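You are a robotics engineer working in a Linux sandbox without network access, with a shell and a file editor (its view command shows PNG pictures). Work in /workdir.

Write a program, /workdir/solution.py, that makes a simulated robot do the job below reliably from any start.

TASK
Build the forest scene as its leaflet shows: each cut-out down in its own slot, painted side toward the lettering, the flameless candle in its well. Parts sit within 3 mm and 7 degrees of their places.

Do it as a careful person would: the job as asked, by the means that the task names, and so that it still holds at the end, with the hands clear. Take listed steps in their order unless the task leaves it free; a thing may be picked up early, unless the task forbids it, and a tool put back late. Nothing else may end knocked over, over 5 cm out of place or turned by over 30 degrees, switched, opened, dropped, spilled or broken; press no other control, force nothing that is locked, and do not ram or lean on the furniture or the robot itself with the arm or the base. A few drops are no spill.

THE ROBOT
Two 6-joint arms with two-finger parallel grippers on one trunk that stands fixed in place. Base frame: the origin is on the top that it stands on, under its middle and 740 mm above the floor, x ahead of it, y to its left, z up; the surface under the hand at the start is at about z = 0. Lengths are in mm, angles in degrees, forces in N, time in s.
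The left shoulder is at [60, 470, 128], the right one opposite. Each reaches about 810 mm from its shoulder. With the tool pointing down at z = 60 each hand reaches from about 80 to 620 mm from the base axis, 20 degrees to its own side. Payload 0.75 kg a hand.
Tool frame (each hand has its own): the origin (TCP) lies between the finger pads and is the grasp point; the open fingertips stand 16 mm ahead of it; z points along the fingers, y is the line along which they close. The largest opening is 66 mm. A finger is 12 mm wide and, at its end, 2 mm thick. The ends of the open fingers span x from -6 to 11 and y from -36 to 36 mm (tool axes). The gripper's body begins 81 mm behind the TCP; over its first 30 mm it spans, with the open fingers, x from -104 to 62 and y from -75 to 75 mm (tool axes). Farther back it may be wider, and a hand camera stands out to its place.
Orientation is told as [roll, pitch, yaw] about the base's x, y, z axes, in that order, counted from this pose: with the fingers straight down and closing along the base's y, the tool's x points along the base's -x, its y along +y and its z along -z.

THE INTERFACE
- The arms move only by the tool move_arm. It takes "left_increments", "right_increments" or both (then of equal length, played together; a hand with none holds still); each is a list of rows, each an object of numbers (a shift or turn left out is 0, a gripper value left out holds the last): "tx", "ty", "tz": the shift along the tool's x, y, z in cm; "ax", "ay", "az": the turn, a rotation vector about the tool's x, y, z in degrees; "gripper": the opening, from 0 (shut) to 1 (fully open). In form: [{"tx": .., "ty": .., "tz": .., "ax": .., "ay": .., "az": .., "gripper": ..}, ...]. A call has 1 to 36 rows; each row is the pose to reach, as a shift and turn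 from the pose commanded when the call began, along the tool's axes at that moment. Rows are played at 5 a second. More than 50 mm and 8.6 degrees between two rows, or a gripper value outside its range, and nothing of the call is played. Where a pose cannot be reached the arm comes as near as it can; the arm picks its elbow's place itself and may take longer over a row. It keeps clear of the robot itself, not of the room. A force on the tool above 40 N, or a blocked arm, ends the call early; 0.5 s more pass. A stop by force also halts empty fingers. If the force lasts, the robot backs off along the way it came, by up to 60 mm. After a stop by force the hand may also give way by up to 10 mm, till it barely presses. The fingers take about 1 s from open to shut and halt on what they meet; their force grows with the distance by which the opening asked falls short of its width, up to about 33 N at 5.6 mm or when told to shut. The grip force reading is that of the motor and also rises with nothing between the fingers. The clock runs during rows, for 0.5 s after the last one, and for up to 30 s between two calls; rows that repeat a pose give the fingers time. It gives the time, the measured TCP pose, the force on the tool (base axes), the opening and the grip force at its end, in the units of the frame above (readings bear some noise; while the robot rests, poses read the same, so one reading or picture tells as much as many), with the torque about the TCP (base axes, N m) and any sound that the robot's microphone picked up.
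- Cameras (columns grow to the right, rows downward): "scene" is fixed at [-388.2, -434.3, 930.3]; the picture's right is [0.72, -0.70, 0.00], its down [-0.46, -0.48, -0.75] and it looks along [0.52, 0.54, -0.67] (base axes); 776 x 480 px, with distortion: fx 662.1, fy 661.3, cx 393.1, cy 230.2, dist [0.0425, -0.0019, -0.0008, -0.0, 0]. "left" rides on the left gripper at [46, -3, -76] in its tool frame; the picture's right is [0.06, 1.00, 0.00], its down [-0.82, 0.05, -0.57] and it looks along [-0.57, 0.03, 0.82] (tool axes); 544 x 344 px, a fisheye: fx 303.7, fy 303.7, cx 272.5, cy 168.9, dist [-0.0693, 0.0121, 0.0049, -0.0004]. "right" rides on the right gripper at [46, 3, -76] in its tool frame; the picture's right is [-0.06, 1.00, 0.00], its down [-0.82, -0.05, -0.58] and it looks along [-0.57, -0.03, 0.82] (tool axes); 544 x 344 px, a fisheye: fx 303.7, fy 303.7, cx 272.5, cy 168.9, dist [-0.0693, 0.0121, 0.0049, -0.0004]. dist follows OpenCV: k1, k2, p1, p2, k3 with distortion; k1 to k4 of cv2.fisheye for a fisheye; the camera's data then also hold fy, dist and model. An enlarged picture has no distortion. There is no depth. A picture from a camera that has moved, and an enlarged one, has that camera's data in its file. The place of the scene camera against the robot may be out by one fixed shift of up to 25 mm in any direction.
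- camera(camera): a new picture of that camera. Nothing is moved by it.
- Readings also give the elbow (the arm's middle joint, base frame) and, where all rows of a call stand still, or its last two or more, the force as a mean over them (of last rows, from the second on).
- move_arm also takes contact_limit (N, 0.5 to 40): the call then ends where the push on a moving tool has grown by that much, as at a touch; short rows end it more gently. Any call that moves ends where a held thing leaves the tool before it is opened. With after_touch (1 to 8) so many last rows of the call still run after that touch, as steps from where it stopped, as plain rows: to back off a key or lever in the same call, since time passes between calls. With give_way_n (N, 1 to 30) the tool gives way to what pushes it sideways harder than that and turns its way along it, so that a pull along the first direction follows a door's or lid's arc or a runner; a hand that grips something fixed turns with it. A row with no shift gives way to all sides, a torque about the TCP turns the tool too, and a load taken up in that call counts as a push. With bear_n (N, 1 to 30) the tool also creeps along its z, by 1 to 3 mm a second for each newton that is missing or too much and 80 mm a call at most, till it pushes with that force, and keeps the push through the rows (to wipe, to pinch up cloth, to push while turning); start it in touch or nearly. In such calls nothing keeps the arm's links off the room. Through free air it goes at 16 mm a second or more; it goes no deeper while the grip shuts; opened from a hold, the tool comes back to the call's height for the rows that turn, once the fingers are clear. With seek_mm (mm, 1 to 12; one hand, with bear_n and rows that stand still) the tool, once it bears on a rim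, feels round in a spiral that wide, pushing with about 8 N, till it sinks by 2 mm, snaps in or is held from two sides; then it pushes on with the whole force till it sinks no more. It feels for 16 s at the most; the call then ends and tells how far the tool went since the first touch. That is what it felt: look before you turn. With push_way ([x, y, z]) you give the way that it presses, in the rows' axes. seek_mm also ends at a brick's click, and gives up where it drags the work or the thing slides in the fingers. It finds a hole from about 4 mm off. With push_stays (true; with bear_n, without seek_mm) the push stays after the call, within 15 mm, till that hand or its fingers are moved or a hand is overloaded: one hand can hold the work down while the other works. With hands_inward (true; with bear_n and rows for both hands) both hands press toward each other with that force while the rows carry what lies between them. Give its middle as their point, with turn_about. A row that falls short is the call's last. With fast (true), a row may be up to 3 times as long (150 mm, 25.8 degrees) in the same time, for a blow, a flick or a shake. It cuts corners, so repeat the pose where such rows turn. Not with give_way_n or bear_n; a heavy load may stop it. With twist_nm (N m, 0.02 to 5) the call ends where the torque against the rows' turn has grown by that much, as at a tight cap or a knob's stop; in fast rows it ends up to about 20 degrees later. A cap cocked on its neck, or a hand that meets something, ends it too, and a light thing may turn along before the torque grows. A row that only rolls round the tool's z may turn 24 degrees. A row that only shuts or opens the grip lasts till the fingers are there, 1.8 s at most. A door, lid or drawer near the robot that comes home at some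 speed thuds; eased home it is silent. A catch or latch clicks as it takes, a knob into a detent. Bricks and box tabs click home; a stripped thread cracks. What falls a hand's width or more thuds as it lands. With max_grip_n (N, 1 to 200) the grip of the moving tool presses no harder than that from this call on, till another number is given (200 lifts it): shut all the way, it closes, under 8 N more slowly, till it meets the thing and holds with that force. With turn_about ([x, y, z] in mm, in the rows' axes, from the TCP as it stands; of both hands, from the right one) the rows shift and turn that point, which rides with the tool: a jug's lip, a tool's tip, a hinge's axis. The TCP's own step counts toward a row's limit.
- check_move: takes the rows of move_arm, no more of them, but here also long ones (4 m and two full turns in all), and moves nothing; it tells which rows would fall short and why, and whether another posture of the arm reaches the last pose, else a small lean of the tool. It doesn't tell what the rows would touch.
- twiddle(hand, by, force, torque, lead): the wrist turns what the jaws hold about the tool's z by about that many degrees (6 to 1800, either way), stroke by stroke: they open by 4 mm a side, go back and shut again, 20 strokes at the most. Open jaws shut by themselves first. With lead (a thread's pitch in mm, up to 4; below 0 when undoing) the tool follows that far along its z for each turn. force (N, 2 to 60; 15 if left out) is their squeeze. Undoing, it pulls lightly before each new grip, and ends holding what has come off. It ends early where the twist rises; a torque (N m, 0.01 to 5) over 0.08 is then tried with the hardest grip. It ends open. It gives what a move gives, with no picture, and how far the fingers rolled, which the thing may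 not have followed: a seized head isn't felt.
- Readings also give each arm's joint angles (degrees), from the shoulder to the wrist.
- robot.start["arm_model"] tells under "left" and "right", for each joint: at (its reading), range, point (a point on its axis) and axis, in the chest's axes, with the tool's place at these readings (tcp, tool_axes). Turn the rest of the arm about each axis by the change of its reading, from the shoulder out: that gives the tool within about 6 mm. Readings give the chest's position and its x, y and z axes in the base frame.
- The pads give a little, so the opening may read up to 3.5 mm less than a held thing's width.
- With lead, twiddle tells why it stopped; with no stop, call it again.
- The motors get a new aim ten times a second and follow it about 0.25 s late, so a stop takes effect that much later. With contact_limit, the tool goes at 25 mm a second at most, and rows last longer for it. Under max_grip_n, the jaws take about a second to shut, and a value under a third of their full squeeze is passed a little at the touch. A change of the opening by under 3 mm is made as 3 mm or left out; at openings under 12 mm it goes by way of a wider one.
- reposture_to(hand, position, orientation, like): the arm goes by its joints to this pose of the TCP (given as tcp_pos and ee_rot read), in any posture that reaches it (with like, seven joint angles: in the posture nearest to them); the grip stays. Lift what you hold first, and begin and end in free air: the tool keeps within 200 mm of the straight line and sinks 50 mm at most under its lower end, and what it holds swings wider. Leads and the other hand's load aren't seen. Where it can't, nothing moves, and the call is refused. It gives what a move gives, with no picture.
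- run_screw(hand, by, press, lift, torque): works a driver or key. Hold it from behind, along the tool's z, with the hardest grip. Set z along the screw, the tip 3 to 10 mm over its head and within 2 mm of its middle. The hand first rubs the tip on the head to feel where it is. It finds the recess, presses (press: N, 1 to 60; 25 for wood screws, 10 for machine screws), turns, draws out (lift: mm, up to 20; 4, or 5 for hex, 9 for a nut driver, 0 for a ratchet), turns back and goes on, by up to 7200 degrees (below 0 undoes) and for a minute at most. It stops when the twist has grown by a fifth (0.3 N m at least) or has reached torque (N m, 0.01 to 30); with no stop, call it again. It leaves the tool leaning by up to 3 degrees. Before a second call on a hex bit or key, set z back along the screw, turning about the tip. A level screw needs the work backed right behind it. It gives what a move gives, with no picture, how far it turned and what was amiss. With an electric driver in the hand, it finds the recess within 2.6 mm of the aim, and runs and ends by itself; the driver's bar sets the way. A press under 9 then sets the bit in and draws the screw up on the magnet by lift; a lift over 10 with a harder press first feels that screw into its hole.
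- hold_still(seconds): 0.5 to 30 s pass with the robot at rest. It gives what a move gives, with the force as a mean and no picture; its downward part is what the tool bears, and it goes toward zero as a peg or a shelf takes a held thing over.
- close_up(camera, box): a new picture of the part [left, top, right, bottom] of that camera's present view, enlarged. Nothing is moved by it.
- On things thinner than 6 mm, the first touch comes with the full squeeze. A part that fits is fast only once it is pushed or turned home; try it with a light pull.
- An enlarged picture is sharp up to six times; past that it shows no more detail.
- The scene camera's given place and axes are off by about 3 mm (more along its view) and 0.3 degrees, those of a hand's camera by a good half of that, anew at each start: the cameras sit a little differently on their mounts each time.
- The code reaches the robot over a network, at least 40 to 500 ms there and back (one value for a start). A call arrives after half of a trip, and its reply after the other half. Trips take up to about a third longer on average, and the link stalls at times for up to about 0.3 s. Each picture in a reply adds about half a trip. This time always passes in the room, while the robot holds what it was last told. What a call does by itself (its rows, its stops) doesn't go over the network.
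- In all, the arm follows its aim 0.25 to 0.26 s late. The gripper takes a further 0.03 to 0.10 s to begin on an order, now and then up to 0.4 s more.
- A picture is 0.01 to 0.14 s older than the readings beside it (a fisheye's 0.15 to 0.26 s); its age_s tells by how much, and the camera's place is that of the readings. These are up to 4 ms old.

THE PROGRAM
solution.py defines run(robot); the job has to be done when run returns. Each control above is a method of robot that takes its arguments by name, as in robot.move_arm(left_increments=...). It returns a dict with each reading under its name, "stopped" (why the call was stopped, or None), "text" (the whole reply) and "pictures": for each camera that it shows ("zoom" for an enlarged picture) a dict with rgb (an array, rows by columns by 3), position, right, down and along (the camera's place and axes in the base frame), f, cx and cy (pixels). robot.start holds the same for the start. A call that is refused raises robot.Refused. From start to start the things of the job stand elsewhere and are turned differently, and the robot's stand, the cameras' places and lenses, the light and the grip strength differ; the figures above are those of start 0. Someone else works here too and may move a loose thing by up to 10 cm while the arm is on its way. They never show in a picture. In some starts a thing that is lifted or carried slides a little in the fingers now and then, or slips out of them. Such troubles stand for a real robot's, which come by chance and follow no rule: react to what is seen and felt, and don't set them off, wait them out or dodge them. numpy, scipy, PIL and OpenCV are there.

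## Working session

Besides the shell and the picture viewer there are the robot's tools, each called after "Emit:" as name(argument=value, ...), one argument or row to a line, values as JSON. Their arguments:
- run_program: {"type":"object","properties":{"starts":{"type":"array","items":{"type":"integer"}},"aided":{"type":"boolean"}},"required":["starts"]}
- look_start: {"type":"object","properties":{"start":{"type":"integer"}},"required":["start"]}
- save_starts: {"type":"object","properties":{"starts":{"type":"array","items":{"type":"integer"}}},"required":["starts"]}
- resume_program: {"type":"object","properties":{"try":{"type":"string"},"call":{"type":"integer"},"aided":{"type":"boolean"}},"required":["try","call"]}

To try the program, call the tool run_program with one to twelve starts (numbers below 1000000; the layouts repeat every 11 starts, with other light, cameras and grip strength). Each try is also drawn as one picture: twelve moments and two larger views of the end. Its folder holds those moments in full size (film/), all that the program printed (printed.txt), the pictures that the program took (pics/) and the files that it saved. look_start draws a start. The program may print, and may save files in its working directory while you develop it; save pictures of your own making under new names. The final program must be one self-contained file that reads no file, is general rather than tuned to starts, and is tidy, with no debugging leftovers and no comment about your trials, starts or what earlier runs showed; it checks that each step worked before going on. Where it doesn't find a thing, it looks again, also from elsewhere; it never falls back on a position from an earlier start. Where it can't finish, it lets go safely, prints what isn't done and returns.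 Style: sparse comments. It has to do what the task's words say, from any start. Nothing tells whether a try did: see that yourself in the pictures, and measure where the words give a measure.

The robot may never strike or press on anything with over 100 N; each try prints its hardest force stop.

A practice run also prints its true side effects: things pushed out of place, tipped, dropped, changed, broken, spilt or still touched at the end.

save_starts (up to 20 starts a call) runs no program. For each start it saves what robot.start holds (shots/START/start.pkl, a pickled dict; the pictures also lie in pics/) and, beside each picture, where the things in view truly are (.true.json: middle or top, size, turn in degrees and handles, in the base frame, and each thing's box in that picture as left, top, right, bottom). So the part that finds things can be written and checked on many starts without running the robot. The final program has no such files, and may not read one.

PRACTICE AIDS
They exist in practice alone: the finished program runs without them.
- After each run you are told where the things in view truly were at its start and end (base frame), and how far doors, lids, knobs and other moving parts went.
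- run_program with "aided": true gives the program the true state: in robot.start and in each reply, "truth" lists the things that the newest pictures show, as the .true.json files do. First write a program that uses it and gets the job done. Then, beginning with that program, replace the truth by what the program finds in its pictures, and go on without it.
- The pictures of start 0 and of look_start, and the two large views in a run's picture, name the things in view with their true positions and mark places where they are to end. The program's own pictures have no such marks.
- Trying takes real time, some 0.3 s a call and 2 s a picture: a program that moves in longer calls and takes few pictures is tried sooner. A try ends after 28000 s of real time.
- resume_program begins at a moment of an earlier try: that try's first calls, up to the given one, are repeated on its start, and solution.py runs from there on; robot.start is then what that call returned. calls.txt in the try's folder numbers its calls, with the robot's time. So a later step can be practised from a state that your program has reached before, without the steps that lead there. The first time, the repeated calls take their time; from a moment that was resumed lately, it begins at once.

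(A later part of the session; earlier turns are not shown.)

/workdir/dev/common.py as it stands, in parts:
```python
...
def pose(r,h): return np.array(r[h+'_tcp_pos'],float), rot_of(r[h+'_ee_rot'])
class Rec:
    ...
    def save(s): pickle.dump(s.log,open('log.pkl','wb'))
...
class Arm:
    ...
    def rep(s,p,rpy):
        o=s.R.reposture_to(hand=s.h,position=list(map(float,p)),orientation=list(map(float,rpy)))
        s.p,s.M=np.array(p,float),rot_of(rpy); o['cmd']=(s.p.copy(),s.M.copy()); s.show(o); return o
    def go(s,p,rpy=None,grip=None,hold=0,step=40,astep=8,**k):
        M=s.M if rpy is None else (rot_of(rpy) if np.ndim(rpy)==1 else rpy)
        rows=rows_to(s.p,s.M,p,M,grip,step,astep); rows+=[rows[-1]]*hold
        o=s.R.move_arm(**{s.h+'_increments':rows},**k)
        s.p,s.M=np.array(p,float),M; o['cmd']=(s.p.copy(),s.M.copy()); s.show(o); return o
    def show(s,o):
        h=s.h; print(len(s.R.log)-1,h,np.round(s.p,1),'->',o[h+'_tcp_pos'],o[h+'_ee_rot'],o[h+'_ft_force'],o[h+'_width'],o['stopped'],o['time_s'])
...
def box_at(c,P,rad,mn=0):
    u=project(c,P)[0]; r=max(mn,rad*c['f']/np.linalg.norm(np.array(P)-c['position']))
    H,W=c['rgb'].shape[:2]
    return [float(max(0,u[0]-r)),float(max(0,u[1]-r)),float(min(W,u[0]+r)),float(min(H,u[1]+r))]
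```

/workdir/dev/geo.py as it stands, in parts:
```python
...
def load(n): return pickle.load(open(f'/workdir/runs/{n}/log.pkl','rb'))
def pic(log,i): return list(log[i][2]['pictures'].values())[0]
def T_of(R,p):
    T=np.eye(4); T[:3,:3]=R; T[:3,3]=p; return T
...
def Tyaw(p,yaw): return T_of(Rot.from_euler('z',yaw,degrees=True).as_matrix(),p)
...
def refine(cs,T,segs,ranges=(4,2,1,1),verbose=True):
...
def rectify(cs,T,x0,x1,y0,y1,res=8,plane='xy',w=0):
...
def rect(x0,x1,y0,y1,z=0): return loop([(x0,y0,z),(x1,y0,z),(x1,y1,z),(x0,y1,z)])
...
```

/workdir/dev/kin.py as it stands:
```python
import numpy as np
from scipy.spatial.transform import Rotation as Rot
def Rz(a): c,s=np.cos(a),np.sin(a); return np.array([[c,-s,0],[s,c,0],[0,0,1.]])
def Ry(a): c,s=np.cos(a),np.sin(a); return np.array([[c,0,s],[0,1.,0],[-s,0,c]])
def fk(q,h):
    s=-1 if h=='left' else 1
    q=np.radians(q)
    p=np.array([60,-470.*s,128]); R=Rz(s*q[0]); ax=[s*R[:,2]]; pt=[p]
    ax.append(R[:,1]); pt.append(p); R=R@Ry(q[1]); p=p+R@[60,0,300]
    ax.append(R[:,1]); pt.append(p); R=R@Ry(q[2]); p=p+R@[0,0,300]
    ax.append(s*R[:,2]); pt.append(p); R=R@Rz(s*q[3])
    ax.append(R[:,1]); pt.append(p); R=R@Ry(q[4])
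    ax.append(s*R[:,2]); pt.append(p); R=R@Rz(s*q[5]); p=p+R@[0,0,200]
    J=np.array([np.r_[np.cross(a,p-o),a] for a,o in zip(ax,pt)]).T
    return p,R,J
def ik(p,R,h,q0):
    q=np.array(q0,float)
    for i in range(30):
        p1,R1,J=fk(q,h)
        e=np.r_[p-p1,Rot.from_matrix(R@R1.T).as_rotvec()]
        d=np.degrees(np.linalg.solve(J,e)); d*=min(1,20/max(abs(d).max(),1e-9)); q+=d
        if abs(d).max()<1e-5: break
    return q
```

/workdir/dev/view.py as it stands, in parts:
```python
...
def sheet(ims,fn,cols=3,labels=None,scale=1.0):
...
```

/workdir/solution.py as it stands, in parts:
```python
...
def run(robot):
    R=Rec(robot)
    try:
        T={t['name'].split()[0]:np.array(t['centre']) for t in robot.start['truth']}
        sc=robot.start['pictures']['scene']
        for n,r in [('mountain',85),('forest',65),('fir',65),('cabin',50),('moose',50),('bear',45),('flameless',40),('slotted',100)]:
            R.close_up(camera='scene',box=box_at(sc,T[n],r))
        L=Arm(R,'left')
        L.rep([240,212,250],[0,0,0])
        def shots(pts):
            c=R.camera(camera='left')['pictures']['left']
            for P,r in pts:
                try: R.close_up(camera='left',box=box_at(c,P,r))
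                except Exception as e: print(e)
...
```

View /tmp/a.png

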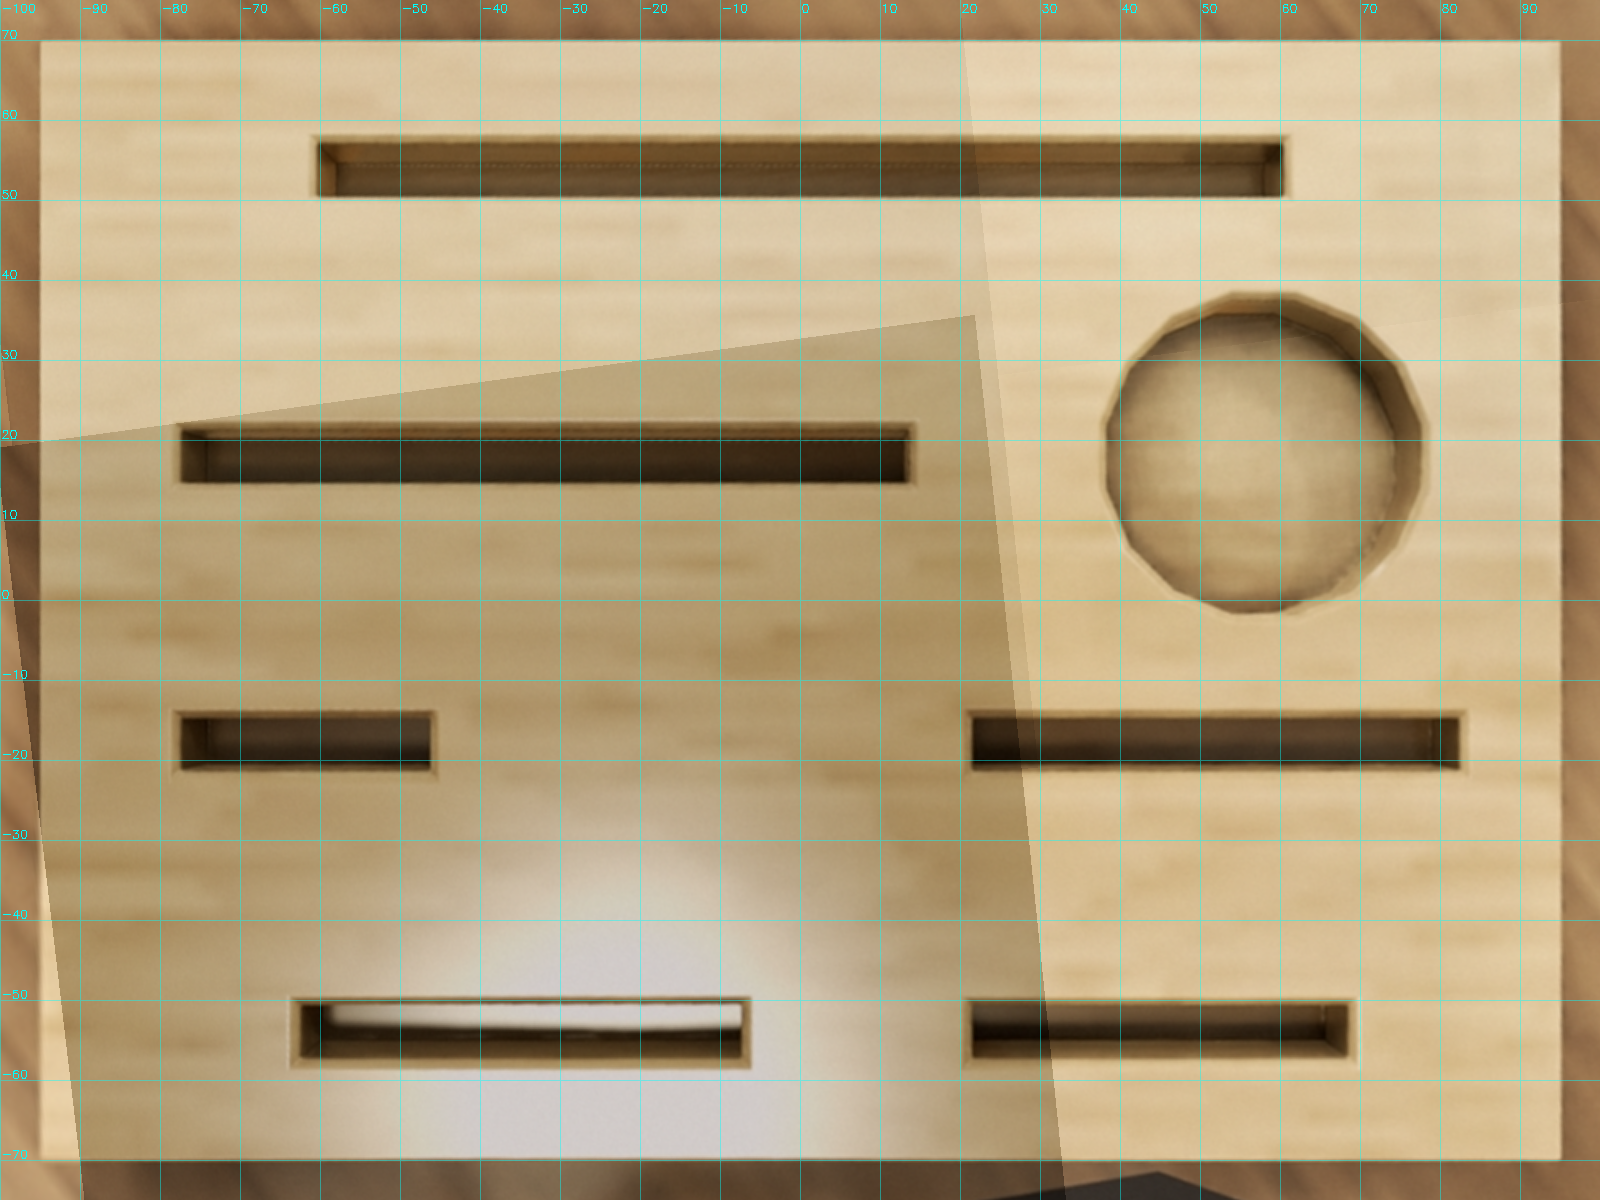

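```bash
cd /workdir; sed -i 's/^OFF=0.0/OFF=0.5/' dev/geo.py; cat > /tmp/t.py <<'EOF'
import sys; sys.path.insert(0,'/workdir/dev')
from geo import *; from kin import *
SL=[(0,54,60),(-32,18,45),(-62,-18,15),(52,-18,30),(-35,-54,27),(45,-54,23)]
segs=rect(-95,95,-70,70)
for x,y,h in SL: segs+=rect(x-h-.7,x+h+.7,y-3.5,y+3.5,-0.8)
def coarse(c,T):
    res=1.0
    best=None
    tm=np.zeros((160,210),np.float32); tm[10:150,10:200]=1
    for x,y,h in SL: tm[80-y-3:80-y+4,105+x-h:105+x+h]=-2
    tm=cv2.GaussianBlur(tm,(0,0),2)-cv2.GaussianBlur(tm,(0,0),6)
    for dy in range(-8,9,2):
        T1=T@Tyaw([0,0,0],dy)
        im=rectify([c],T1,-135,135,-110,110,1).astype(np.float32).mean(2); m=cv2.erode((im>35).astype(np.float32),np.ones((3,3)))
        g=np.log(im+5); f=lambda s:cv2.GaussianBlur(g*m,(0,0),s)/(cv2.GaussianBlur(m,(0,0),s)+1e-3)
        r=cv2.matchTemplate((f(1)-f(6))*m,tm,cv2.TM_CCORR); _,v,_,l=cv2.minMaxLoc(r)
        if best is None or v>best[0]: best=(v,T1@Tyaw([l[0]-30,30-l[1],0],0))
    return best[1]
T0=Tyaw([177,212,30],-38)
out=[]
for run,ids in (('003_start4',[7,32,57,82,126,128,130,132,134,136,138,140,142,144,146,148,150]),('004_start4',[12,61,64])):
    log=load(run)
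    for i in ids:
        c=pic(log,i); j=i
        while 'left_tcp_pos' not in log[j][2]: j-=1
        o=log[j][2]; T=refine([c],coarse(c,T0),segs,(5,4,3,2,1,1),False)
        p,R=pose(o,'left'); q=ik(p,R,'left',np.delete(o['left_joint angles'],2))
        Tt=T0@np.linalg.inv(T)@T_of(R,p); qt=ik(Tt[:3,3],Tt[:3,:3],'left',q)
        D=np.linalg.inv(T_of(R,p))@Tt
        print(i,q.round(0),'dq',qt-q,'dp',Tt[:3,3]-p,'tool',D[:3,3],Rot.from_matrix(D[:3,:3]).as_rotvec(degrees=True))
EOF
python3 /tmp/t.py
```

```text
7 [ 56.  -7. 113.  -0.  75.  56.] dq [ 0.01  0.64 -0.19  0.23  0.3   2.57] dp [-0.62 -0.61 -2.5 ] tool [ 0.62 -0.61  2.5 ] [-0.51  0.59 -2.61]
32 [ 57.  -7. 114.  -0.  74.  57.] dq [-0.02  0.65 -0.17  0.24  0.27  2.56] dp [-0.55 -0.42 -2.62] tool [ 0.52 -0.48  2.62] [-0.52  0.59 -2.64]
57 [ 57.  -7. 114.  -0.  74.  57.] dq [-0.02  0.62 -0.15  0.24  0.27  2.56] dp [-0.57 -0.36 -2.59] tool [ 0.55 -0.39  2.59] [-0.51  0.58 -2.65]
82 [ 57.  -7. 114.  -0.  73.  57.] dq [-0.02  0.66 -0.12  0.22  0.17  2.57] dp [-0.43 -0.5  -2.95] tool [ 0.42 -0.53  2.94] [-0.49  0.56 -2.65]
126 [ 57.  -8. 107.  -0.  84.  57.] dq [ 0.15  0.62 -0.07  0.19  0.17  2.65] dp [-1.02 -1.08 -2.93] tool [ 0.98 -1.17  2.91] [-0.51  0.54 -2.52]
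128 [57. -9. 98. -0. 93. 57.] dq [ 0.14  0.66 -0.09  0.26  0.17  2.58] dp [-0.83 -1.74 -3.08] tool [ 0.78 -1.84  3.04] [-0.5   0.61 -2.42]
130 [ 52.  -6. 105.  19.  96.  51.] dq [0.22 0.36 0.07 0.22 0.06 2.67] dp [-1.56 -0.88 -1.7 ] tool [ 0.71 -0.88  2.19] [-0.33  0.46 -2.59]
132 [ 49. -16. 125.  26.  70.  92.] dq [ 0.39  0.64 -0.28  0.02 -0.01  2.96] dp [-0.65 -2.1  -1.57] tool [ 1.22 -0.82  2.26] [-0.47 -0.07 -2.76]
134 [ 59.   3. 104.   9.  97.  21.] dq [0.06 0.34 0.15 0.17 0.2  2.79] dp [-1.36  0.59 -1.81] tool [ 0.51 -0.37  2.25] [-0.12  0.7  -2.79]
136 [ 79.  -1. 110. -18.  90. -46.] dq [-0.12  0.51  0.18 -0.05  0.33  2.56] dp [ 0.36  1.98 -2.71] tool [ 0.4  -0.85  3.24] [ 0.7   0.73 -2.45]
138 [ 60.   4. 104.   9.  97.  21.] dq [0.05 0.4  0.06 0.14 0.29 2.61] dp [-1.15  0.53 -1.67] tool [ 0.36 -0.31  2.04] [-0.17  0.74 -2.61]
140 [ 48. -16. 124.  26.  70.  92.] dq [ 0.3   0.81 -0.39  0.03  0.18  2.74] dp [-0.41 -1.98 -1.8 ] tool [ 0.91 -0.96  2.36] [-0.67 -0.07 -2.65]
142 [ 64. -28. 134.   3.  50. 175.] dq [-0.03  0.88 -0.19 -0.02 -0.05  2.63] dp [ 0.84 -1.18 -3.09] tool [ 0.06 -0.35  3.39] [ 0.   -0.64 -2.67]
144 [ 64. -21. 126.   2.  63. 175.] dq [ 0.14  0.7  -0.06 -0.16 -0.01  2.84] dp [ 0.11 -0.65 -3.08] tool [-0.01  0.11  3.14] [ 0.08 -0.64 -2.64]
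146 [ 64. -21. 126.   2.  63.  86.] dq [-0.09  0.57  0.04  0.32 -0.01  2.38] dp [-0.45 -0.35 -2.99] tool [0.51 0.46 2.97] [-0.58  0.29 -2.63]
148 [ 64. -21. 126.   1.  63.  -4.] dq [-0.03  0.58  0.05  0.06  0.16  2.68] dp [-0.28  0.42 -3.21] tool [ 1.15 -0.08  3.04] [ 0.08  0.78 -2.75]
150 [ 64. -21. 126.   2.  63. -94.] dq [-0.3   0.65 -0.02  0.2   0.15  2.21] dp [ 0.74  0.47 -3.14] tool [ 0.9  -0.79  3.03] [ 0.76 -0.15 -2.62]
12 [ 59.  -0.  97.   7. 100.  22.] dq [0.06 0.36 0.11 0.22 0.24 2.56] dp [-1.26  0.15 -1.99] tool [ 0.4  -0.65  2.23] [-0.09  0.74 -2.53]
61 [ 62.   6. 113.  16.  83.  35.] dq [-0.13  0.4   0.11  0.29  0.22  2.45] dp [-0.89  1.01 -1.84] tool [0.28 0.57 2.19] [-0.15  0.74 -2.74]
64 [ 62.   6. 113.  16.  83.  35.] dq [-0.1   0.33  0.17  0.28  0.18  2.44] dp [-1.13  1.13 -1.75] tool [0.55 0.59 2.23] [-0.14  0.69 -2.7 ]
```

```bash
cd /workdir; cat dev/common.py dev/kin.py > solution.py; cat >> solution.py <<'EOF'
def Tof(R,p):
    T=np.eye(4); T[:3,:3]=R; T[:3,3]=p; return T
def run(robot):
    R=Rec(robot)
    try:
        sc=robot.start['pictures']['scene']
        L=Arm(R,'left'); dq=np.array([0,.55,0,.2,.2,2.6]); ff=np.array([0,-.6,-.35,0,0,0])
        L.rep([240,212,250],[0,0,0])
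        st={'q':np.array([54,-8,97,0,90,54.])}
        def Q(T,q0):
            a=np.degrees(np.arctan2(470-T[1,3],T[0,3]-60)); y=np.degrees(np.arctan2(-T[1,0],-T[0,0]))
            return ik(T[:3,3],T[:3,:3],'left',[a,0,90,0,90,(a+y+180)%360-180])
        def jgo(T,fix=0,grip=None):
            q1=Q(T,st['q'])-dq+ff; q0=st['q']; 
            for it in range(fix+1):
                n=int(max(1,np.abs(q1-q0).max()/5.5,np.linalg.norm(fk(q1,'left')[0]-fk(q0,'left')[0])/25))+1
                P=[fk(q0+(q1-q0)*k/n,'left')[:2] for k in range(1,n+1)]
                while P:
                    ch,P=P[:18],P[18:]; rows=[]
                    for p,M in ch:
                        d=L.M.T@(p-L.p)/10; w=Rot.from_matrix(L.M.T@M).as_rotvec(degrees=True)
                        rows.append(dict(zip(['tx','ty','tz','ax','ay','az'],map(float,np.r_[d,w]))))
                        if grip is not None: rows[-1]['gripper']=grip
                    o=R.move_arm(left_increments=rows); L.p,L.M=ch[-1]; o['cmd']=ch[-1]; L.show(o)
                    if 'reach' in o['text']: print(o['text'])
                q0=q1.copy(); st['q']=q0
                qm=ik(*pose(o,'left'),'left',q0); q1=q1+(Q(T,q0)-dq-qm)
        G={'mountain':((375,400),(0,108),0),'cabin':((290,415),(0,55),0),'bear':((205,370),(0,30),0),'moose':((205,-20),(-8,34),10),'fir':((290,30),(0,72),10),'forest':((375,0),(-10,62),15)}
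        for k,(n,((x,y),(gx,gz),lean)) in enumerate(G.items()):
            P=Tof(Rz(-np.pi/2),[x,y,6]); l=np.radians(lean); s=-1
            z=np.array([np.sin(l),0,-np.cos(l)]); xx=s*np.array([np.cos(l),0,np.sin(l)])
            g=Tof(np.c_[xx,np.cross(z,xx),z],[gx,0,gz])
            up=lambda h:Tof(np.eye(3),[0,0,h])@P@g
            jgo(up(190-gz),grip=.4); jgo(up(45),fix=1)
            R.close_up(camera='left',box=[130,0,415,180])
            jgo(up(0),fix=2)
            R.close_up(camera='left',box=[130,0,415,180])
            L.go(L.p,grip=0,hold=3)
            R.close_up(camera='left',box=[130,0,415,180]); R.close_up(camera='left',box=[212,0,333,121])
            jgo(up(25)); R.close_up(camera='left',box=[212,0,333,121]); jgo(up(130)); 
            for C in ([330,220,170],[230,212,130]):
                C=np.array(C,float); v=C-sc['position']; v/=np.linalg.norm(v); ex=np.cross(v,[0,0,1]); ex/=np.linalg.norm(ex)
                S=Tof(np.c_[ex,v,np.cross(ex,v)],C)@Tof(np.eye(3),[0,0,-gz*.6])
                jgo(S@g); o=R.close_up(camera='scene',box=[b+d for b,d in zip(box_at(sc,C,max(55,gz*.8)*1.6),np.array([0,1,0,-1])*max(55,gz*.8)*.42)]); o['piece']=(n,S,g)
            R.close_up(camera='left',box=[212,0,333,121])
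            if n=='bear':
                o=R.close_up(camera='scene',box=box_at(sc,C+[0,0,70],130)); o['piece']=(n,S,g)
                S=Tof(np.c_[v,-ex,np.cross(v,-ex)],C+[0,0,50])@Tof(Ry(np.radians(-20)),[0,0,0]); jgo(S@g); o=R.close_up(camera='scene',box=box_at(sc,C+[0,0,110],130)); o['piece']=(n,S,g)
            jgo(Tof(Rz(-np.pi/2),[330,230,130])@g); jgo(Tof(Rz(-np.pi/2),[330-k*8,220,12+k*6])@g); L.go(L.p,grip=1,hold=3); jgo(Tof(Rz(-np.pi/2),[330,230,210-gz])@g)
    finally:
        R.save()
EOF
```

```text
(no output)
```

Emit:
run_program(
  starts=[4],
  aided=true,
)

```text
start 4: the program crashed; ended at 27 s after 22 calls; force stops 0; side effects: scene ridge is still touched; picture: runs/005_start4/film.png
truly, at the start (base frame, mm): slotted scene base middle [177.0, 212.0, 15.0], turned -38.0 degrees; mountain cut-out middle [375.0, 400.0, 77.0], turned -90.0 degrees; forest cut-out middle [375.0, 0.0, 58.0], turned -90.0 degrees; fir cut-out middle [290.0, 30.0, 59.0], turned -90.0 degrees; cabin cut-out middle [290.0, 415.0, 45.0], turned -90.0 degrees; moose cut-out middle [205.0, -22.0, 41.0], turned -90.0 degrees; bear cut-out middle [205.0, 372.0, 30.0], turned -90.0 degrees; flameless candle middle [347.0, 166.0, 23.0], turned -108.0 degrees; brass thumb nut middle [250.0, -441.0, 124.0], turned -69.0 degrees; clamping flange middle [250.0, -441.0, 109.0], turned -90.0 degrees; tan bristle ring middle [250.0, -440.0, 94.0], turned -90.0 degrees; buff middle [250.0, -440.0, 76.0], turned -90.0 degrees; black bristle ring middle [250.0, -441.0, 58.0], turned -90.0 degrees; black bristle ring middle [250.0, -441.0, 40.0], turned -90.0 degrees; brushroll stand middle [250.0, -441.0, 65.0], turned -90.0 degrees; brushroll leaflet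 middle [544.0, -300.0, 133.0], turned -90.0 degrees
truly, at the end (base frame, mm): slotted scene base middle [177.0, 212.0, 15.0], turned -38.0 degrees; mountain cut-out middle [226.0, 215.0, 129.0], turned -23.0 degrees; forest cut-out middle [375.0, 0.0, 58.0], turned -90.0 degrees; fir cut-out middle [290.0, 30.0, 59.0], turned -90.0 degrees; cabin cut-out middle [290.0, 415.0, 45.0], turned -90.0 degrees; moose cut-out middle [205.0, -22.0, 41.0], turned -90.0 degrees; bear cut-out middle [205.0, 372.0, 30.0], turned -90.0 degrees; flameless candle middle [347.0, 166.0, 23.0], turned -108.0 degrees; brass thumb nut middle [250.0, -441.0, 124.0], turned -69.0 degrees; clamping flange middle [250.0, -441.0, 109.0], turned -90.0 degrees; tan bristle ring middle [250.0, -440.0, 94.0], turned -90.0 degrees; buff middle [250.0, -440.0, 76.0], turned -90.0 degrees; black bristle ring middle [250.0, -441.0, 58.0], turned -90.0 degrees; black bristle ring middle [250.0, -441.0, 40.0], turned -90.0 degrees; brushroll stand middle [250.0, -441.0, 65.0], turned -90.0 degrees; brushroll leaflet middle [544.0, -300.0, 133.0], turned -90.0 degrees
1 left [240. 212. 250.] -> [240.9, 212.4, 249.0] [0.4, 0.1, 0.1] [2.9, -3.6, 7.0] 66.0 None 1.8
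2 left [355.1 338.3 213.9] -> [353.9, 337.7, 212.7] [0.7, -0.6, -66.5] [1.8, -1.1, 7.0] 25.9 None 6.3
3 left [375.8 400.5 204.3] -> [375.4, 398.8, 202.6] [1.4, -0.1, -92.5] [2.4, -1.5, 7.5] 25.9 None 8.4
4 left [376.7 400.3 167.3] -> [375.9, 400.6, 169.4] [1.6, -0.2, -92.5] [0.8, -1.3, 6.6] 25.9 None 9.5
5 left [376.3 400.3 160. ] -> [375.4, 400.6, 161.2] [0.7, 0.1, -92.6] [1.5, 0.7, 6.7] 25.9 None 10.6
7 left [377.9 400.  122.2] -> [377.6, 399.1, 122.2] [1.6, 0.1, -92.7] [1.4, 0.9, 6.4] 25.9 None 12.2
8 left [376.2 401.4 117.1] -> [375.4, 401.1, 116.9] [0.9, 0.0, -92.7] [1.5, -0.6, 5.5] 25.9 None 13.3
9 left [376.8 400.7 117.3] -> [375.1, 401.3, 115.5] [0.6, 0.1, -92.7] [-5.8, 0.9, 1.0] 25.9 None 14.4
11 left [376.8 400.7 117.3] -> [375.1, 401.3, 115.3] [0.5, 0.1, -92.7] [-4.1, 1.3, 1.6] 5.5 None 16.7
14 left [377.3 400.2 147.3] -> [375.8, 401.1, 133.1] [-0.5, 0.3, -92.7] [-0.1, -0.8, -9.7] 5.5 None 18.6
16 left [374.6 400.8 252.3] -> [376.7, 400.9, 237.8] [-0.4, 0.3, -92.3] [1.1, 1.1, -9.0] 5.5 None 20.7
17 left [341.5 242.4 213.7] -> [342.2, 246.7, 211.7] [-33.4, -3.0, -28.8] [1.6, 0.7, 6.3] 5.3 None 24.1
19 left [241.  236.6 171. ] -> [242.0, 237.3, 163.5] [-36.7, -1.9, -23.6] [12.5, -4.2, 1.7] 5.3 None 26.1
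Traceback (most recent call last):
  File "solution.py", line 132, in run
    jgo(Tof(Rz(-np.pi/2),[330,230,130])@g); jgo(Tof(Rz(-np.pi/2),[330-k*8,220,12+k*6])@g); L.go(L.p,grip=1,hold=3); jgo(Tof(Rz(-np.pi/2),[330,230,210-gz])@g)
    ~~~^^^^^^^^^^^^^^^^^^^^^^^^^^^^^^^^^^^
  File "solution.py", line 107, in jgo
    o=R.move_arm(left_increments=rows); L.p,L.M=ch[-1]; o['cmd']=ch[-1]; L.show(o)
  File "solution.py", line 12, in g
    o=f(**k); s.log.append((n,k,o))
Refused: row 1 steps farther than a row can; nothing moved
```

```bash
cd /workdir; sed -i 's|n=int(max(1,np.abs(q1-q0).max()/5.5,np.linalg.norm(fk(q1,.left.)\[0\]-fk(q0,.left.)\[0\])/25))+1|n=int(max(1,np.abs(q1-q0).sum()/8,np.linalg.norm(fk(q1,"left")[0]-fk(q0,"left")[0])/25))+1|' solution.py; grep -n "n=int(max(1,np.abs" solution.py; cp solution.py dev/capture.py; cat > /tmp/t.py <<'EOF'
import sys; sys.path.insert(0,'/workdir/dev')
from geo import *
log=load('005_start4')
ids=[6,10,12,13,15,21]
sheet([pic(log,i)['rgb'] for i in ids],'/tmp/a.png',3,ids,.8)
sheet([pic(log,i)['rgb'] for i in (18,20)],'/tmp/b.png',2)
EOF
python3 /tmp/t.py
```

```text
99:                n=int(max(1,np.abs(q1-q0).sum()/8,np.linalg.norm(fk(q1,"left")[0]-fk(q0,"left")[0])/25))+1
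```

View /tmp/a.png

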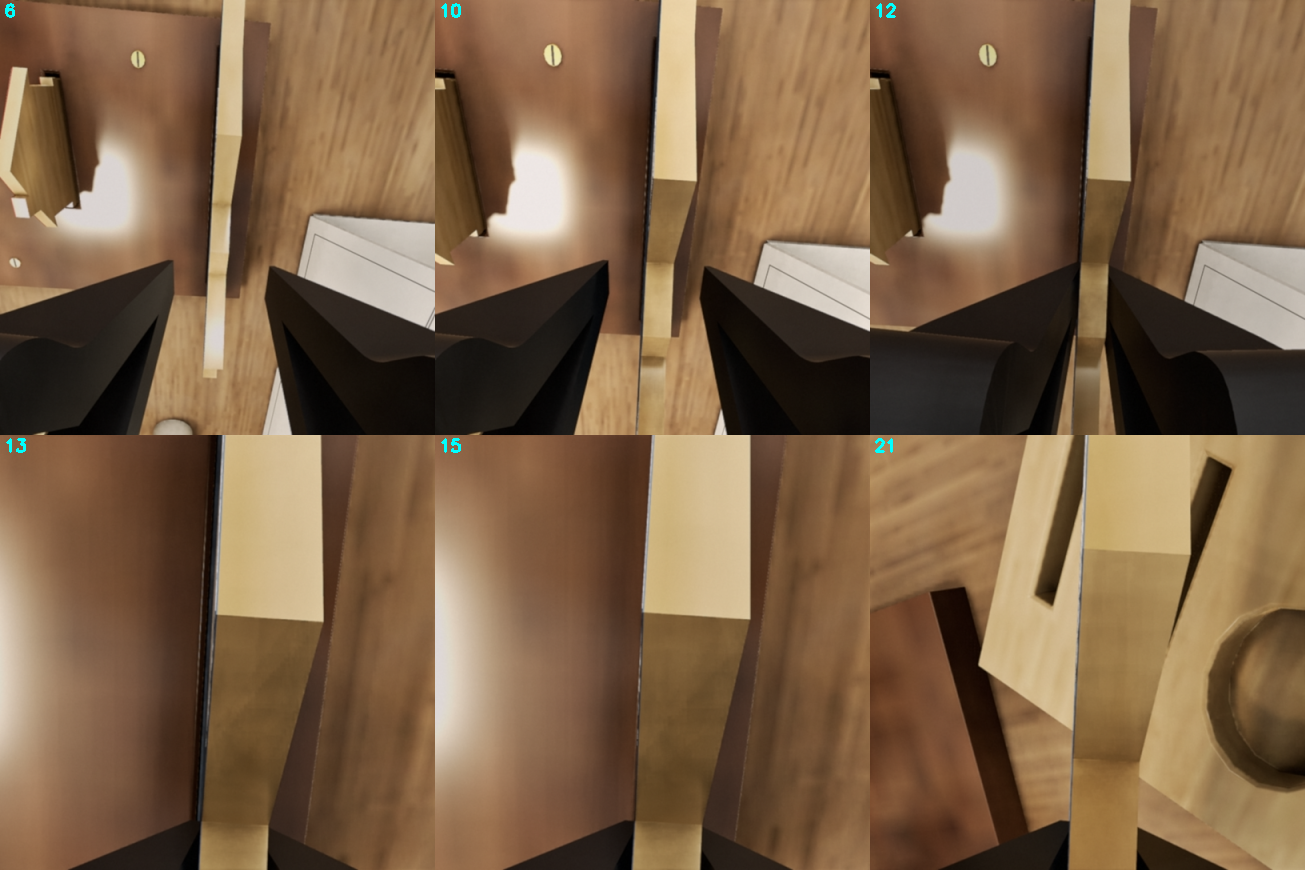

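View /tmp/b.png

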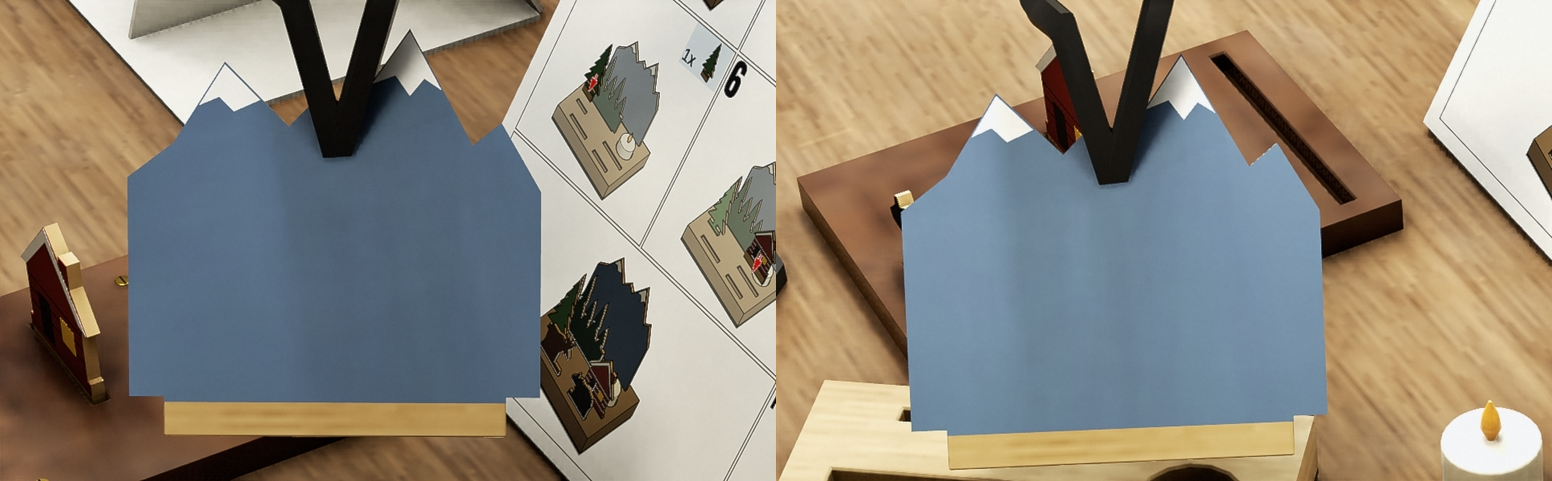

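Emit:
run_program(
  starts=[4],
  aided=true,
)

```text
start 4: the program ran to its end; ended at 250 s after 155 calls; force stops 2, the hardest at 54 N; side effects: none; picture: runs/006_start4/film.png
truly, at the start (base frame, mm): slotted scene base middle [177.0, 212.0, 15.0], turned -38.0 degrees; mountain cut-out middle [375.0, 400.0, 77.0], turned -90.0 degrees; forest cut-out middle [375.0, 0.0, 58.0], turned -90.0 degrees; fir cut-out middle [290.0, 30.0, 59.0], turned -90.0 degrees; cabin cut-out middle [290.0, 415.0, 45.0], turned -90.0 degrees; moose cut-out middle [205.0, -22.0, 41.0], turned -90.0 degrees; bear cut-out middle [205.0, 372.0, 30.0], turned -90.0 degrees; flameless candle middle [347.0, 166.0, 23.0], turned -108.0 degrees; brass thumb nut middle [250.0, -441.0, 124.0], turned -69.0 degrees; clamping flange middle [250.0, -441.0, 109.0], turned -90.0 degrees; tan bristle ring middle [250.0, -440.0, 94.0], turned -90.0 degrees; buff middle [250.0, -440.0, 76.0], turned -90.0 degrees; black bristle ring middle [250.0, -441.0, 58.0], turned -90.0 degrees; black bristle ring middle [250.0, -441.0, 40.0], turned -90.0 degrees; brushroll stand middle [250.0, -441.0, 65.0], turned -90.0 degrees; brushroll leaflet middle [544.0, -300.0, 133.0], turned -90.0 degrees
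truly, at the end (base frame, mm): slotted scene base middle [177.0, 212.0, 15.0], turned -38.0 degrees; mountain cut-out middle [363.0, 188.0, 3.0], turned -117.0 degrees; forest cut-out middle [285.0, 222.0, 33.0], turned -79.0 degrees; fir cut-out middle [296.0, 136.0, 9.0], turned 1.0 degrees; cabin cut-out middle [368.0, 224.0, 9.0], turned -89.0 degrees; moose cut-out middle [209.0, -24.0, 41.0], turned -90.0 degrees; bear cut-out middle [291.0, 255.0, 7.0], turned -89.0 degrees; flameless candle middle [406.0, 105.0, 23.0], turned -118.0 degrees; brass thumb nut middle [250.0, -441.0, 124.0], turned -69.0 degrees; clamping flange middle [250.0, -441.0, 109.0], turned -90.0 degrees; tan bristle ring middle [250.0, -440.0, 94.0], turned -90.0 degrees; buff middle [250.0, -440.0, 76.0], turned -90.0 degrees; black bristle ring middle [250.0, -441.0, 58.0], turned -90.0 degrees; black bristle ring middle [250.0, -441.0, 40.0], turned -90.0 degrees; brushroll stand middle [250.0, -441.0, 65.0], turned -90.0 degrees; brushroll leaflet middle [544.0, -300.0, 133.0], turned -90.0 degrees
, 7.6, -5.3]
left_moment: [-0.29, -0.26, 0.06]
left_width: 25.9
left_grip_force: 0.1
left_joint angles: [48.6, 36.2, 0.0, 15.1, 10.0, 104.8, -38.9]
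left_elbow: [209.0, 301.0, 335.1]
left hand out of reach, approached as far as the arm can: row 17 (row 17: the arm is stretched; short by 7.0 mm and 0.0 degrees)
right_tcp_pos: [395.3, -471.3, 203.5]
right_ee_rot: [-0.2, 0.7, 0.1]
right_ft_force: [5.9, 0.2, 3.6]
right_moment: [0.04, 0.39, -0.02]
right_width: 66.0
right_grip_force: 0.1
right_joint angles: [-0.1, -3.9, 0.0, 99.3, -0.2, 85.4, -0.2]
right_elbow: [99.0, -470.0, 431.1]
left joints allow a turn about the tool's z of: [130.0, -210.0]
chest position: [0.0, 0.0, 128.0]
chest axes: [[1.0, 0.0, 0.0], [0.0, 1.0, 0.0], [0.0, 0.0, 1.0]]
stops so far: 2, the hardest at 54 N
132 left [376.9   8.7 126.3] -> [404.3, 25.2, 243.1] [8.0, -22.2, -93.7] [19.8, -21.9, 10.9] 25.9 None 212.6
133 left [330.4  22.2   7.2] -> [370.2, 24.9, 135.3] [3.4, -16.1, -93.5] [6.5, -7.3, 5.7] 25.9 None 214.6
135 left [377.6   7.8  81.3] -> [404.4, 21.1, 193.7] [7.7, -21.9, -93.5] [-1.6, 1.2, -8.7] 25.9 None 216.5
136 left [334.6  19.8 -33.5] -> [378.1, 17.1, 102.1] [4.0, -16.9, -93.9] [3.1, -2.8, 5.6] 25.9 None 218.3
137 left [328.8  18.  -62.3] -> [375.0, 15.1, 68.3] [1.6, -14.6, -92.7] [-10.2, 14.0, -0.6] 25.9 None 219.5
139 left [328.8  18.  -62.3] -> [373.9, 14.2, 67.9] [1.3, -14.8, -92.5] [-5.6, 7.8, 1.8] 5.5 None 221.7
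142 left [377.2   8.3 106.3] -> [403.9, 25.6, 214.8] [7.7, -21.8, -93.6] [-1.4, 0.1, -8.8] 5.5 None 224.7
144 left [375.6  10.4 211.3] -> [388.6, 43.4, 341.8] [9.6, -23.5, -94.7] [-9.6, 9.9, -8.5] 5.5 None 227.0
145 left [367.4 162.3 220. ] -> [381.1, 192.7, 320.5] [-23.3, -29.7, -46.9] [14.8, -7.1, 9.4] 5.5 None 231.4
146 left [328.2 237.4 198.9] -> [344.2, 264.3, 289.8] [-40.9, -23.3, -17.2] [12.9, -2.8, 5.7] 5.5 None 234.2
148 left [227.8 229.4 157.1] -> [248.8, 248.6, 241.1] [-45.1, -22.9, -10.6] [10.9, -0.9, 4.6] 5.5 None 237.4
151 left [313.7 234.9 195.3] -> [326.4, 263.8, 288.1] [4.5, -28.9, -84.0] [-10.5, 5.7, -9.9] 5.5 None 242.4
152 left [331.  240.2 201. ] -> [342.7, 269.5, 295.1] [9.4, -23.7, -94.0] [-9.7, 5.9, -10.2] 5.5 None 243.7
153 left [292.7 228.6 112.5] -> [318.3, 244.2, 201.0] [8.6, -22.9, -94.1] [12.1, -5.8, 4.5] 5.5 None 245.6
154 left [292.7 228.6 112.5] -> [318.0, 243.8, 201.2] [9.0, -23.1, -94.4] [6.5, -4.2, -0.8] 66.0 None 248.0
155 left [330.6 240.4 219. ] -> [340.2, 273.3, 311.4] [9.6, -23.6, -94.3] [-9.7, 3.1, -9.4] 66.0 None 250.2
```

```bash
cd /workdir; cat > /tmp/t.py <<'EOF'
import sys; sys.path.insert(0,'/workdir/dev')
from geo import *
log=load('006_start4')
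ids=[i for i,(n,k,o) in enumerate(log) if 'piece' in o]; print([(i,log[i][2]['piece'][0]) for i in ids])
sheet([pic(log,i)['rgb'] for i in ids[2:]],'/tmp/a.png',3,ids[2:],.7)
for i,(n,k,o) in enumerate(log):
    if o.get('stopped'): print(i,o['stopped'],o['left_tcp_pos'],o['cmd'][0],o['left_ft_force'],[l for l in o['text'].split('\n') if not l.startswith(('left_','right_','chest'))])
EOF
python3 /tmp/t.py; grep -n -m3 "out of reach" runs/006_start4/printed.txt
```

```text
[(18, 'mountain'), (20, 'mountain'), (43, 'cabin'), (45, 'cabin'), (68, 'bear'), (70, 'bear'), (72, 'bear'), (75, 'bear'), (97, 'moose'), (99, 'moose'), (122, 'fir'), (124, 'fir'), (147, 'forest'), (149, 'forest')]
78 stopped in row 6 (left hand): the force on the tool passed its limit at 46 N (the readings are from after the stop); the commanded pose is now the measured one [330.1, 220.5, 105.2] [317.47 217.41  62.78] [-2.5, 2.0, -7.7] ['time_s: 120.8', "left joints allow a turn about the tool's z of: [120.0, -220.0]", 'stops so far: 1, the hardest at 46 N', 'stopped in row 6 (left hand): the force on the tool passed its limit at 46 N (the readings are from after the stop); the commanded pose is now the measured one']
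87 stopped in row 2 (left hand): the force on the tool passed its limit at 54 N (the readings are from after the stop); the commanded pose is now the measured one [219.2, -16.6, 79.2] [175.79  -3.2  -32.39] [-0.3, 1.2, 3.1] ['time_s: 136.8', "left joints allow a turn about the tool's z of: [150.0, -190.0]", 'stops so far: 2, the hardest at 54 N', 'stopped in row 2 (left hand): the force on the tool passed its limit at 54 N (the readings are from after the stop); the commanded pose is now the measured one']
99:left hand out of reach, approached as far as the arm can: row 17 (row 17: the arm is stretched; short by 7.0 mm and 0.0 degrees)
```

View /tmp/a.png

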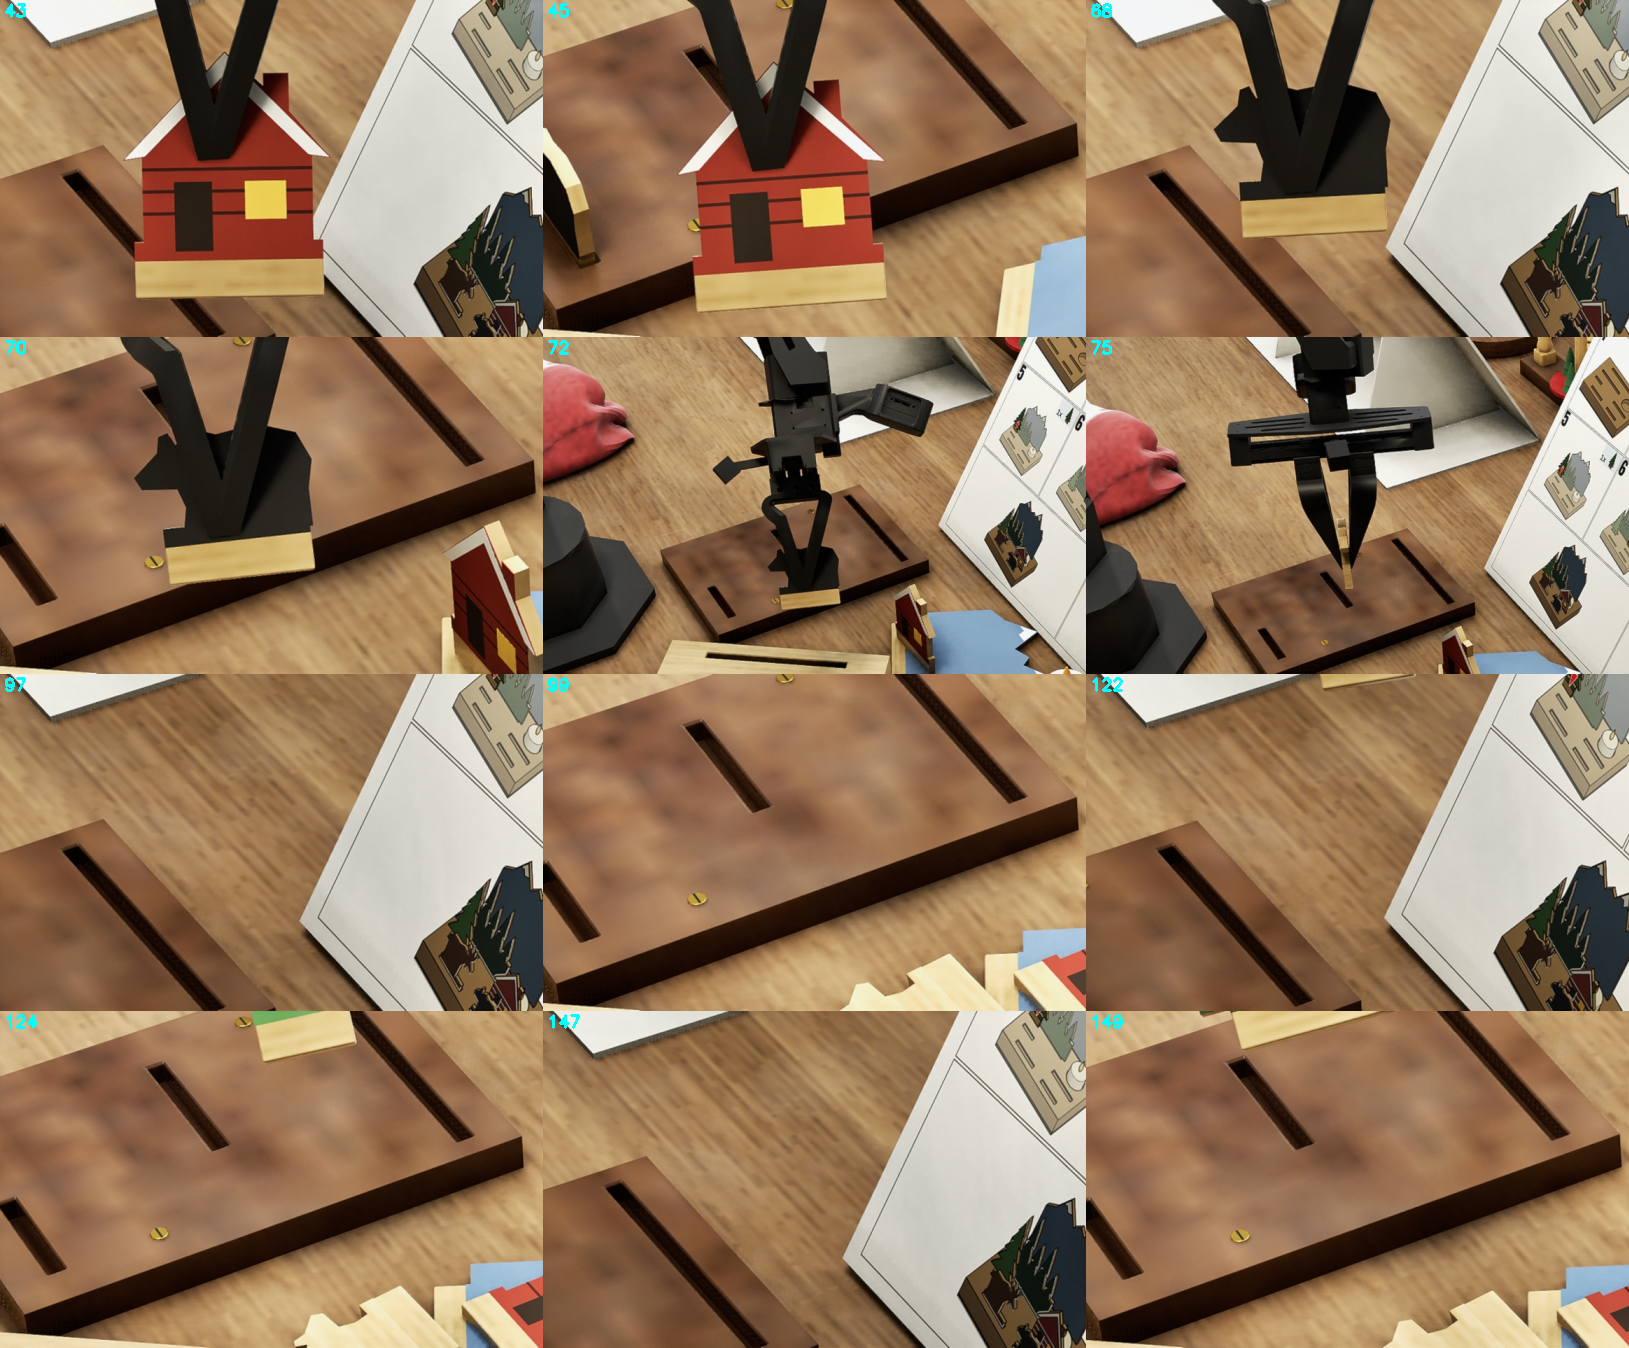

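```bash
cd /workdir; python3 - <<'EOF'
s=open('dev/capture.py').read()
s=s.replace("G={'mountain':((375,400),(0,108),0),'cabin':((290,415),(0,55),0),'bear':((205,370),(0,30),0),'moose':((205,-20),(-8,34),10),'fir':((290,30),(0,72),10),'forest':((375,0),(-10,62),15)}",
"G={'moose':((205,-20),(-16,44),10),'fir':((290,30),(0,96),15),'forest':((375,0),(-17,90),22),'bear':((205,370),(12,46),0),'cabin':((290,415),(22,50),0),'mountain':((375,400),(-60,95),0)}")
s=s.replace("jgo(up(190-gz),grip=.4)","jgo(up(max(60,150-gz)),grip=.4)").replace("jgo(up(130))","jgo(up(60))")
s=s.replace("            for C in ([330","            jgo(Tof(Rz(-np.pi/2),[290,212,140])@g)\n            for C in ([330")
a=s.index("            if n=='bear':"); b=s.index("    finally:",a)
s=s[:a]+'''            if n=='moose':
                C=np.array([330,220,200.]); v=C-sc['position']; v/=np.linalg.norm(v); ex=np.cross(v,[0,0,1]); ex/=np.linalg.norm(ex); ez=np.cross(ex,v)
                for M in (np.c_[-ex,v,-ez],np.c_[-v,-ex,-ez]):
                    S=Tof(M,C-ez*70); jgo(S); 
                    o=R.close_up(camera='scene',box=box_at(sc,C,130)); o['tool']=S
                    o=R.close_up(camera='scene',box=box_at(sc,C-ez*35,60)); o['tool']=S
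            x,y=[(120,60),(130,-90),(330,200),(330,300),(150,330),(330,200)][k]
            if k<5: jgo(Tof(Rz(-np.pi/2),[x,y,130])@g); jgo(Tof(Rz(-np.pi/2),[x,y,15])@g); L.go(L.p,grip=1,hold=3); jgo(Tof(Rz(-np.pi/2),[x,y,190-gz])@g)
'''+s[b:]
s=s.replace("if 'reach' in o['text']: print(o['text'])","if 'reach' in o['text'] or o['stopped']: print('!!',o['stopped']); L.p,L.M=pose(o,'left'); raise RuntimeError")
s=s.replace("(120,60),(130,-90)","(120,90),(330,130)")
open('solution.py','w').write(s)
EOF
```

```text
(no output)
```

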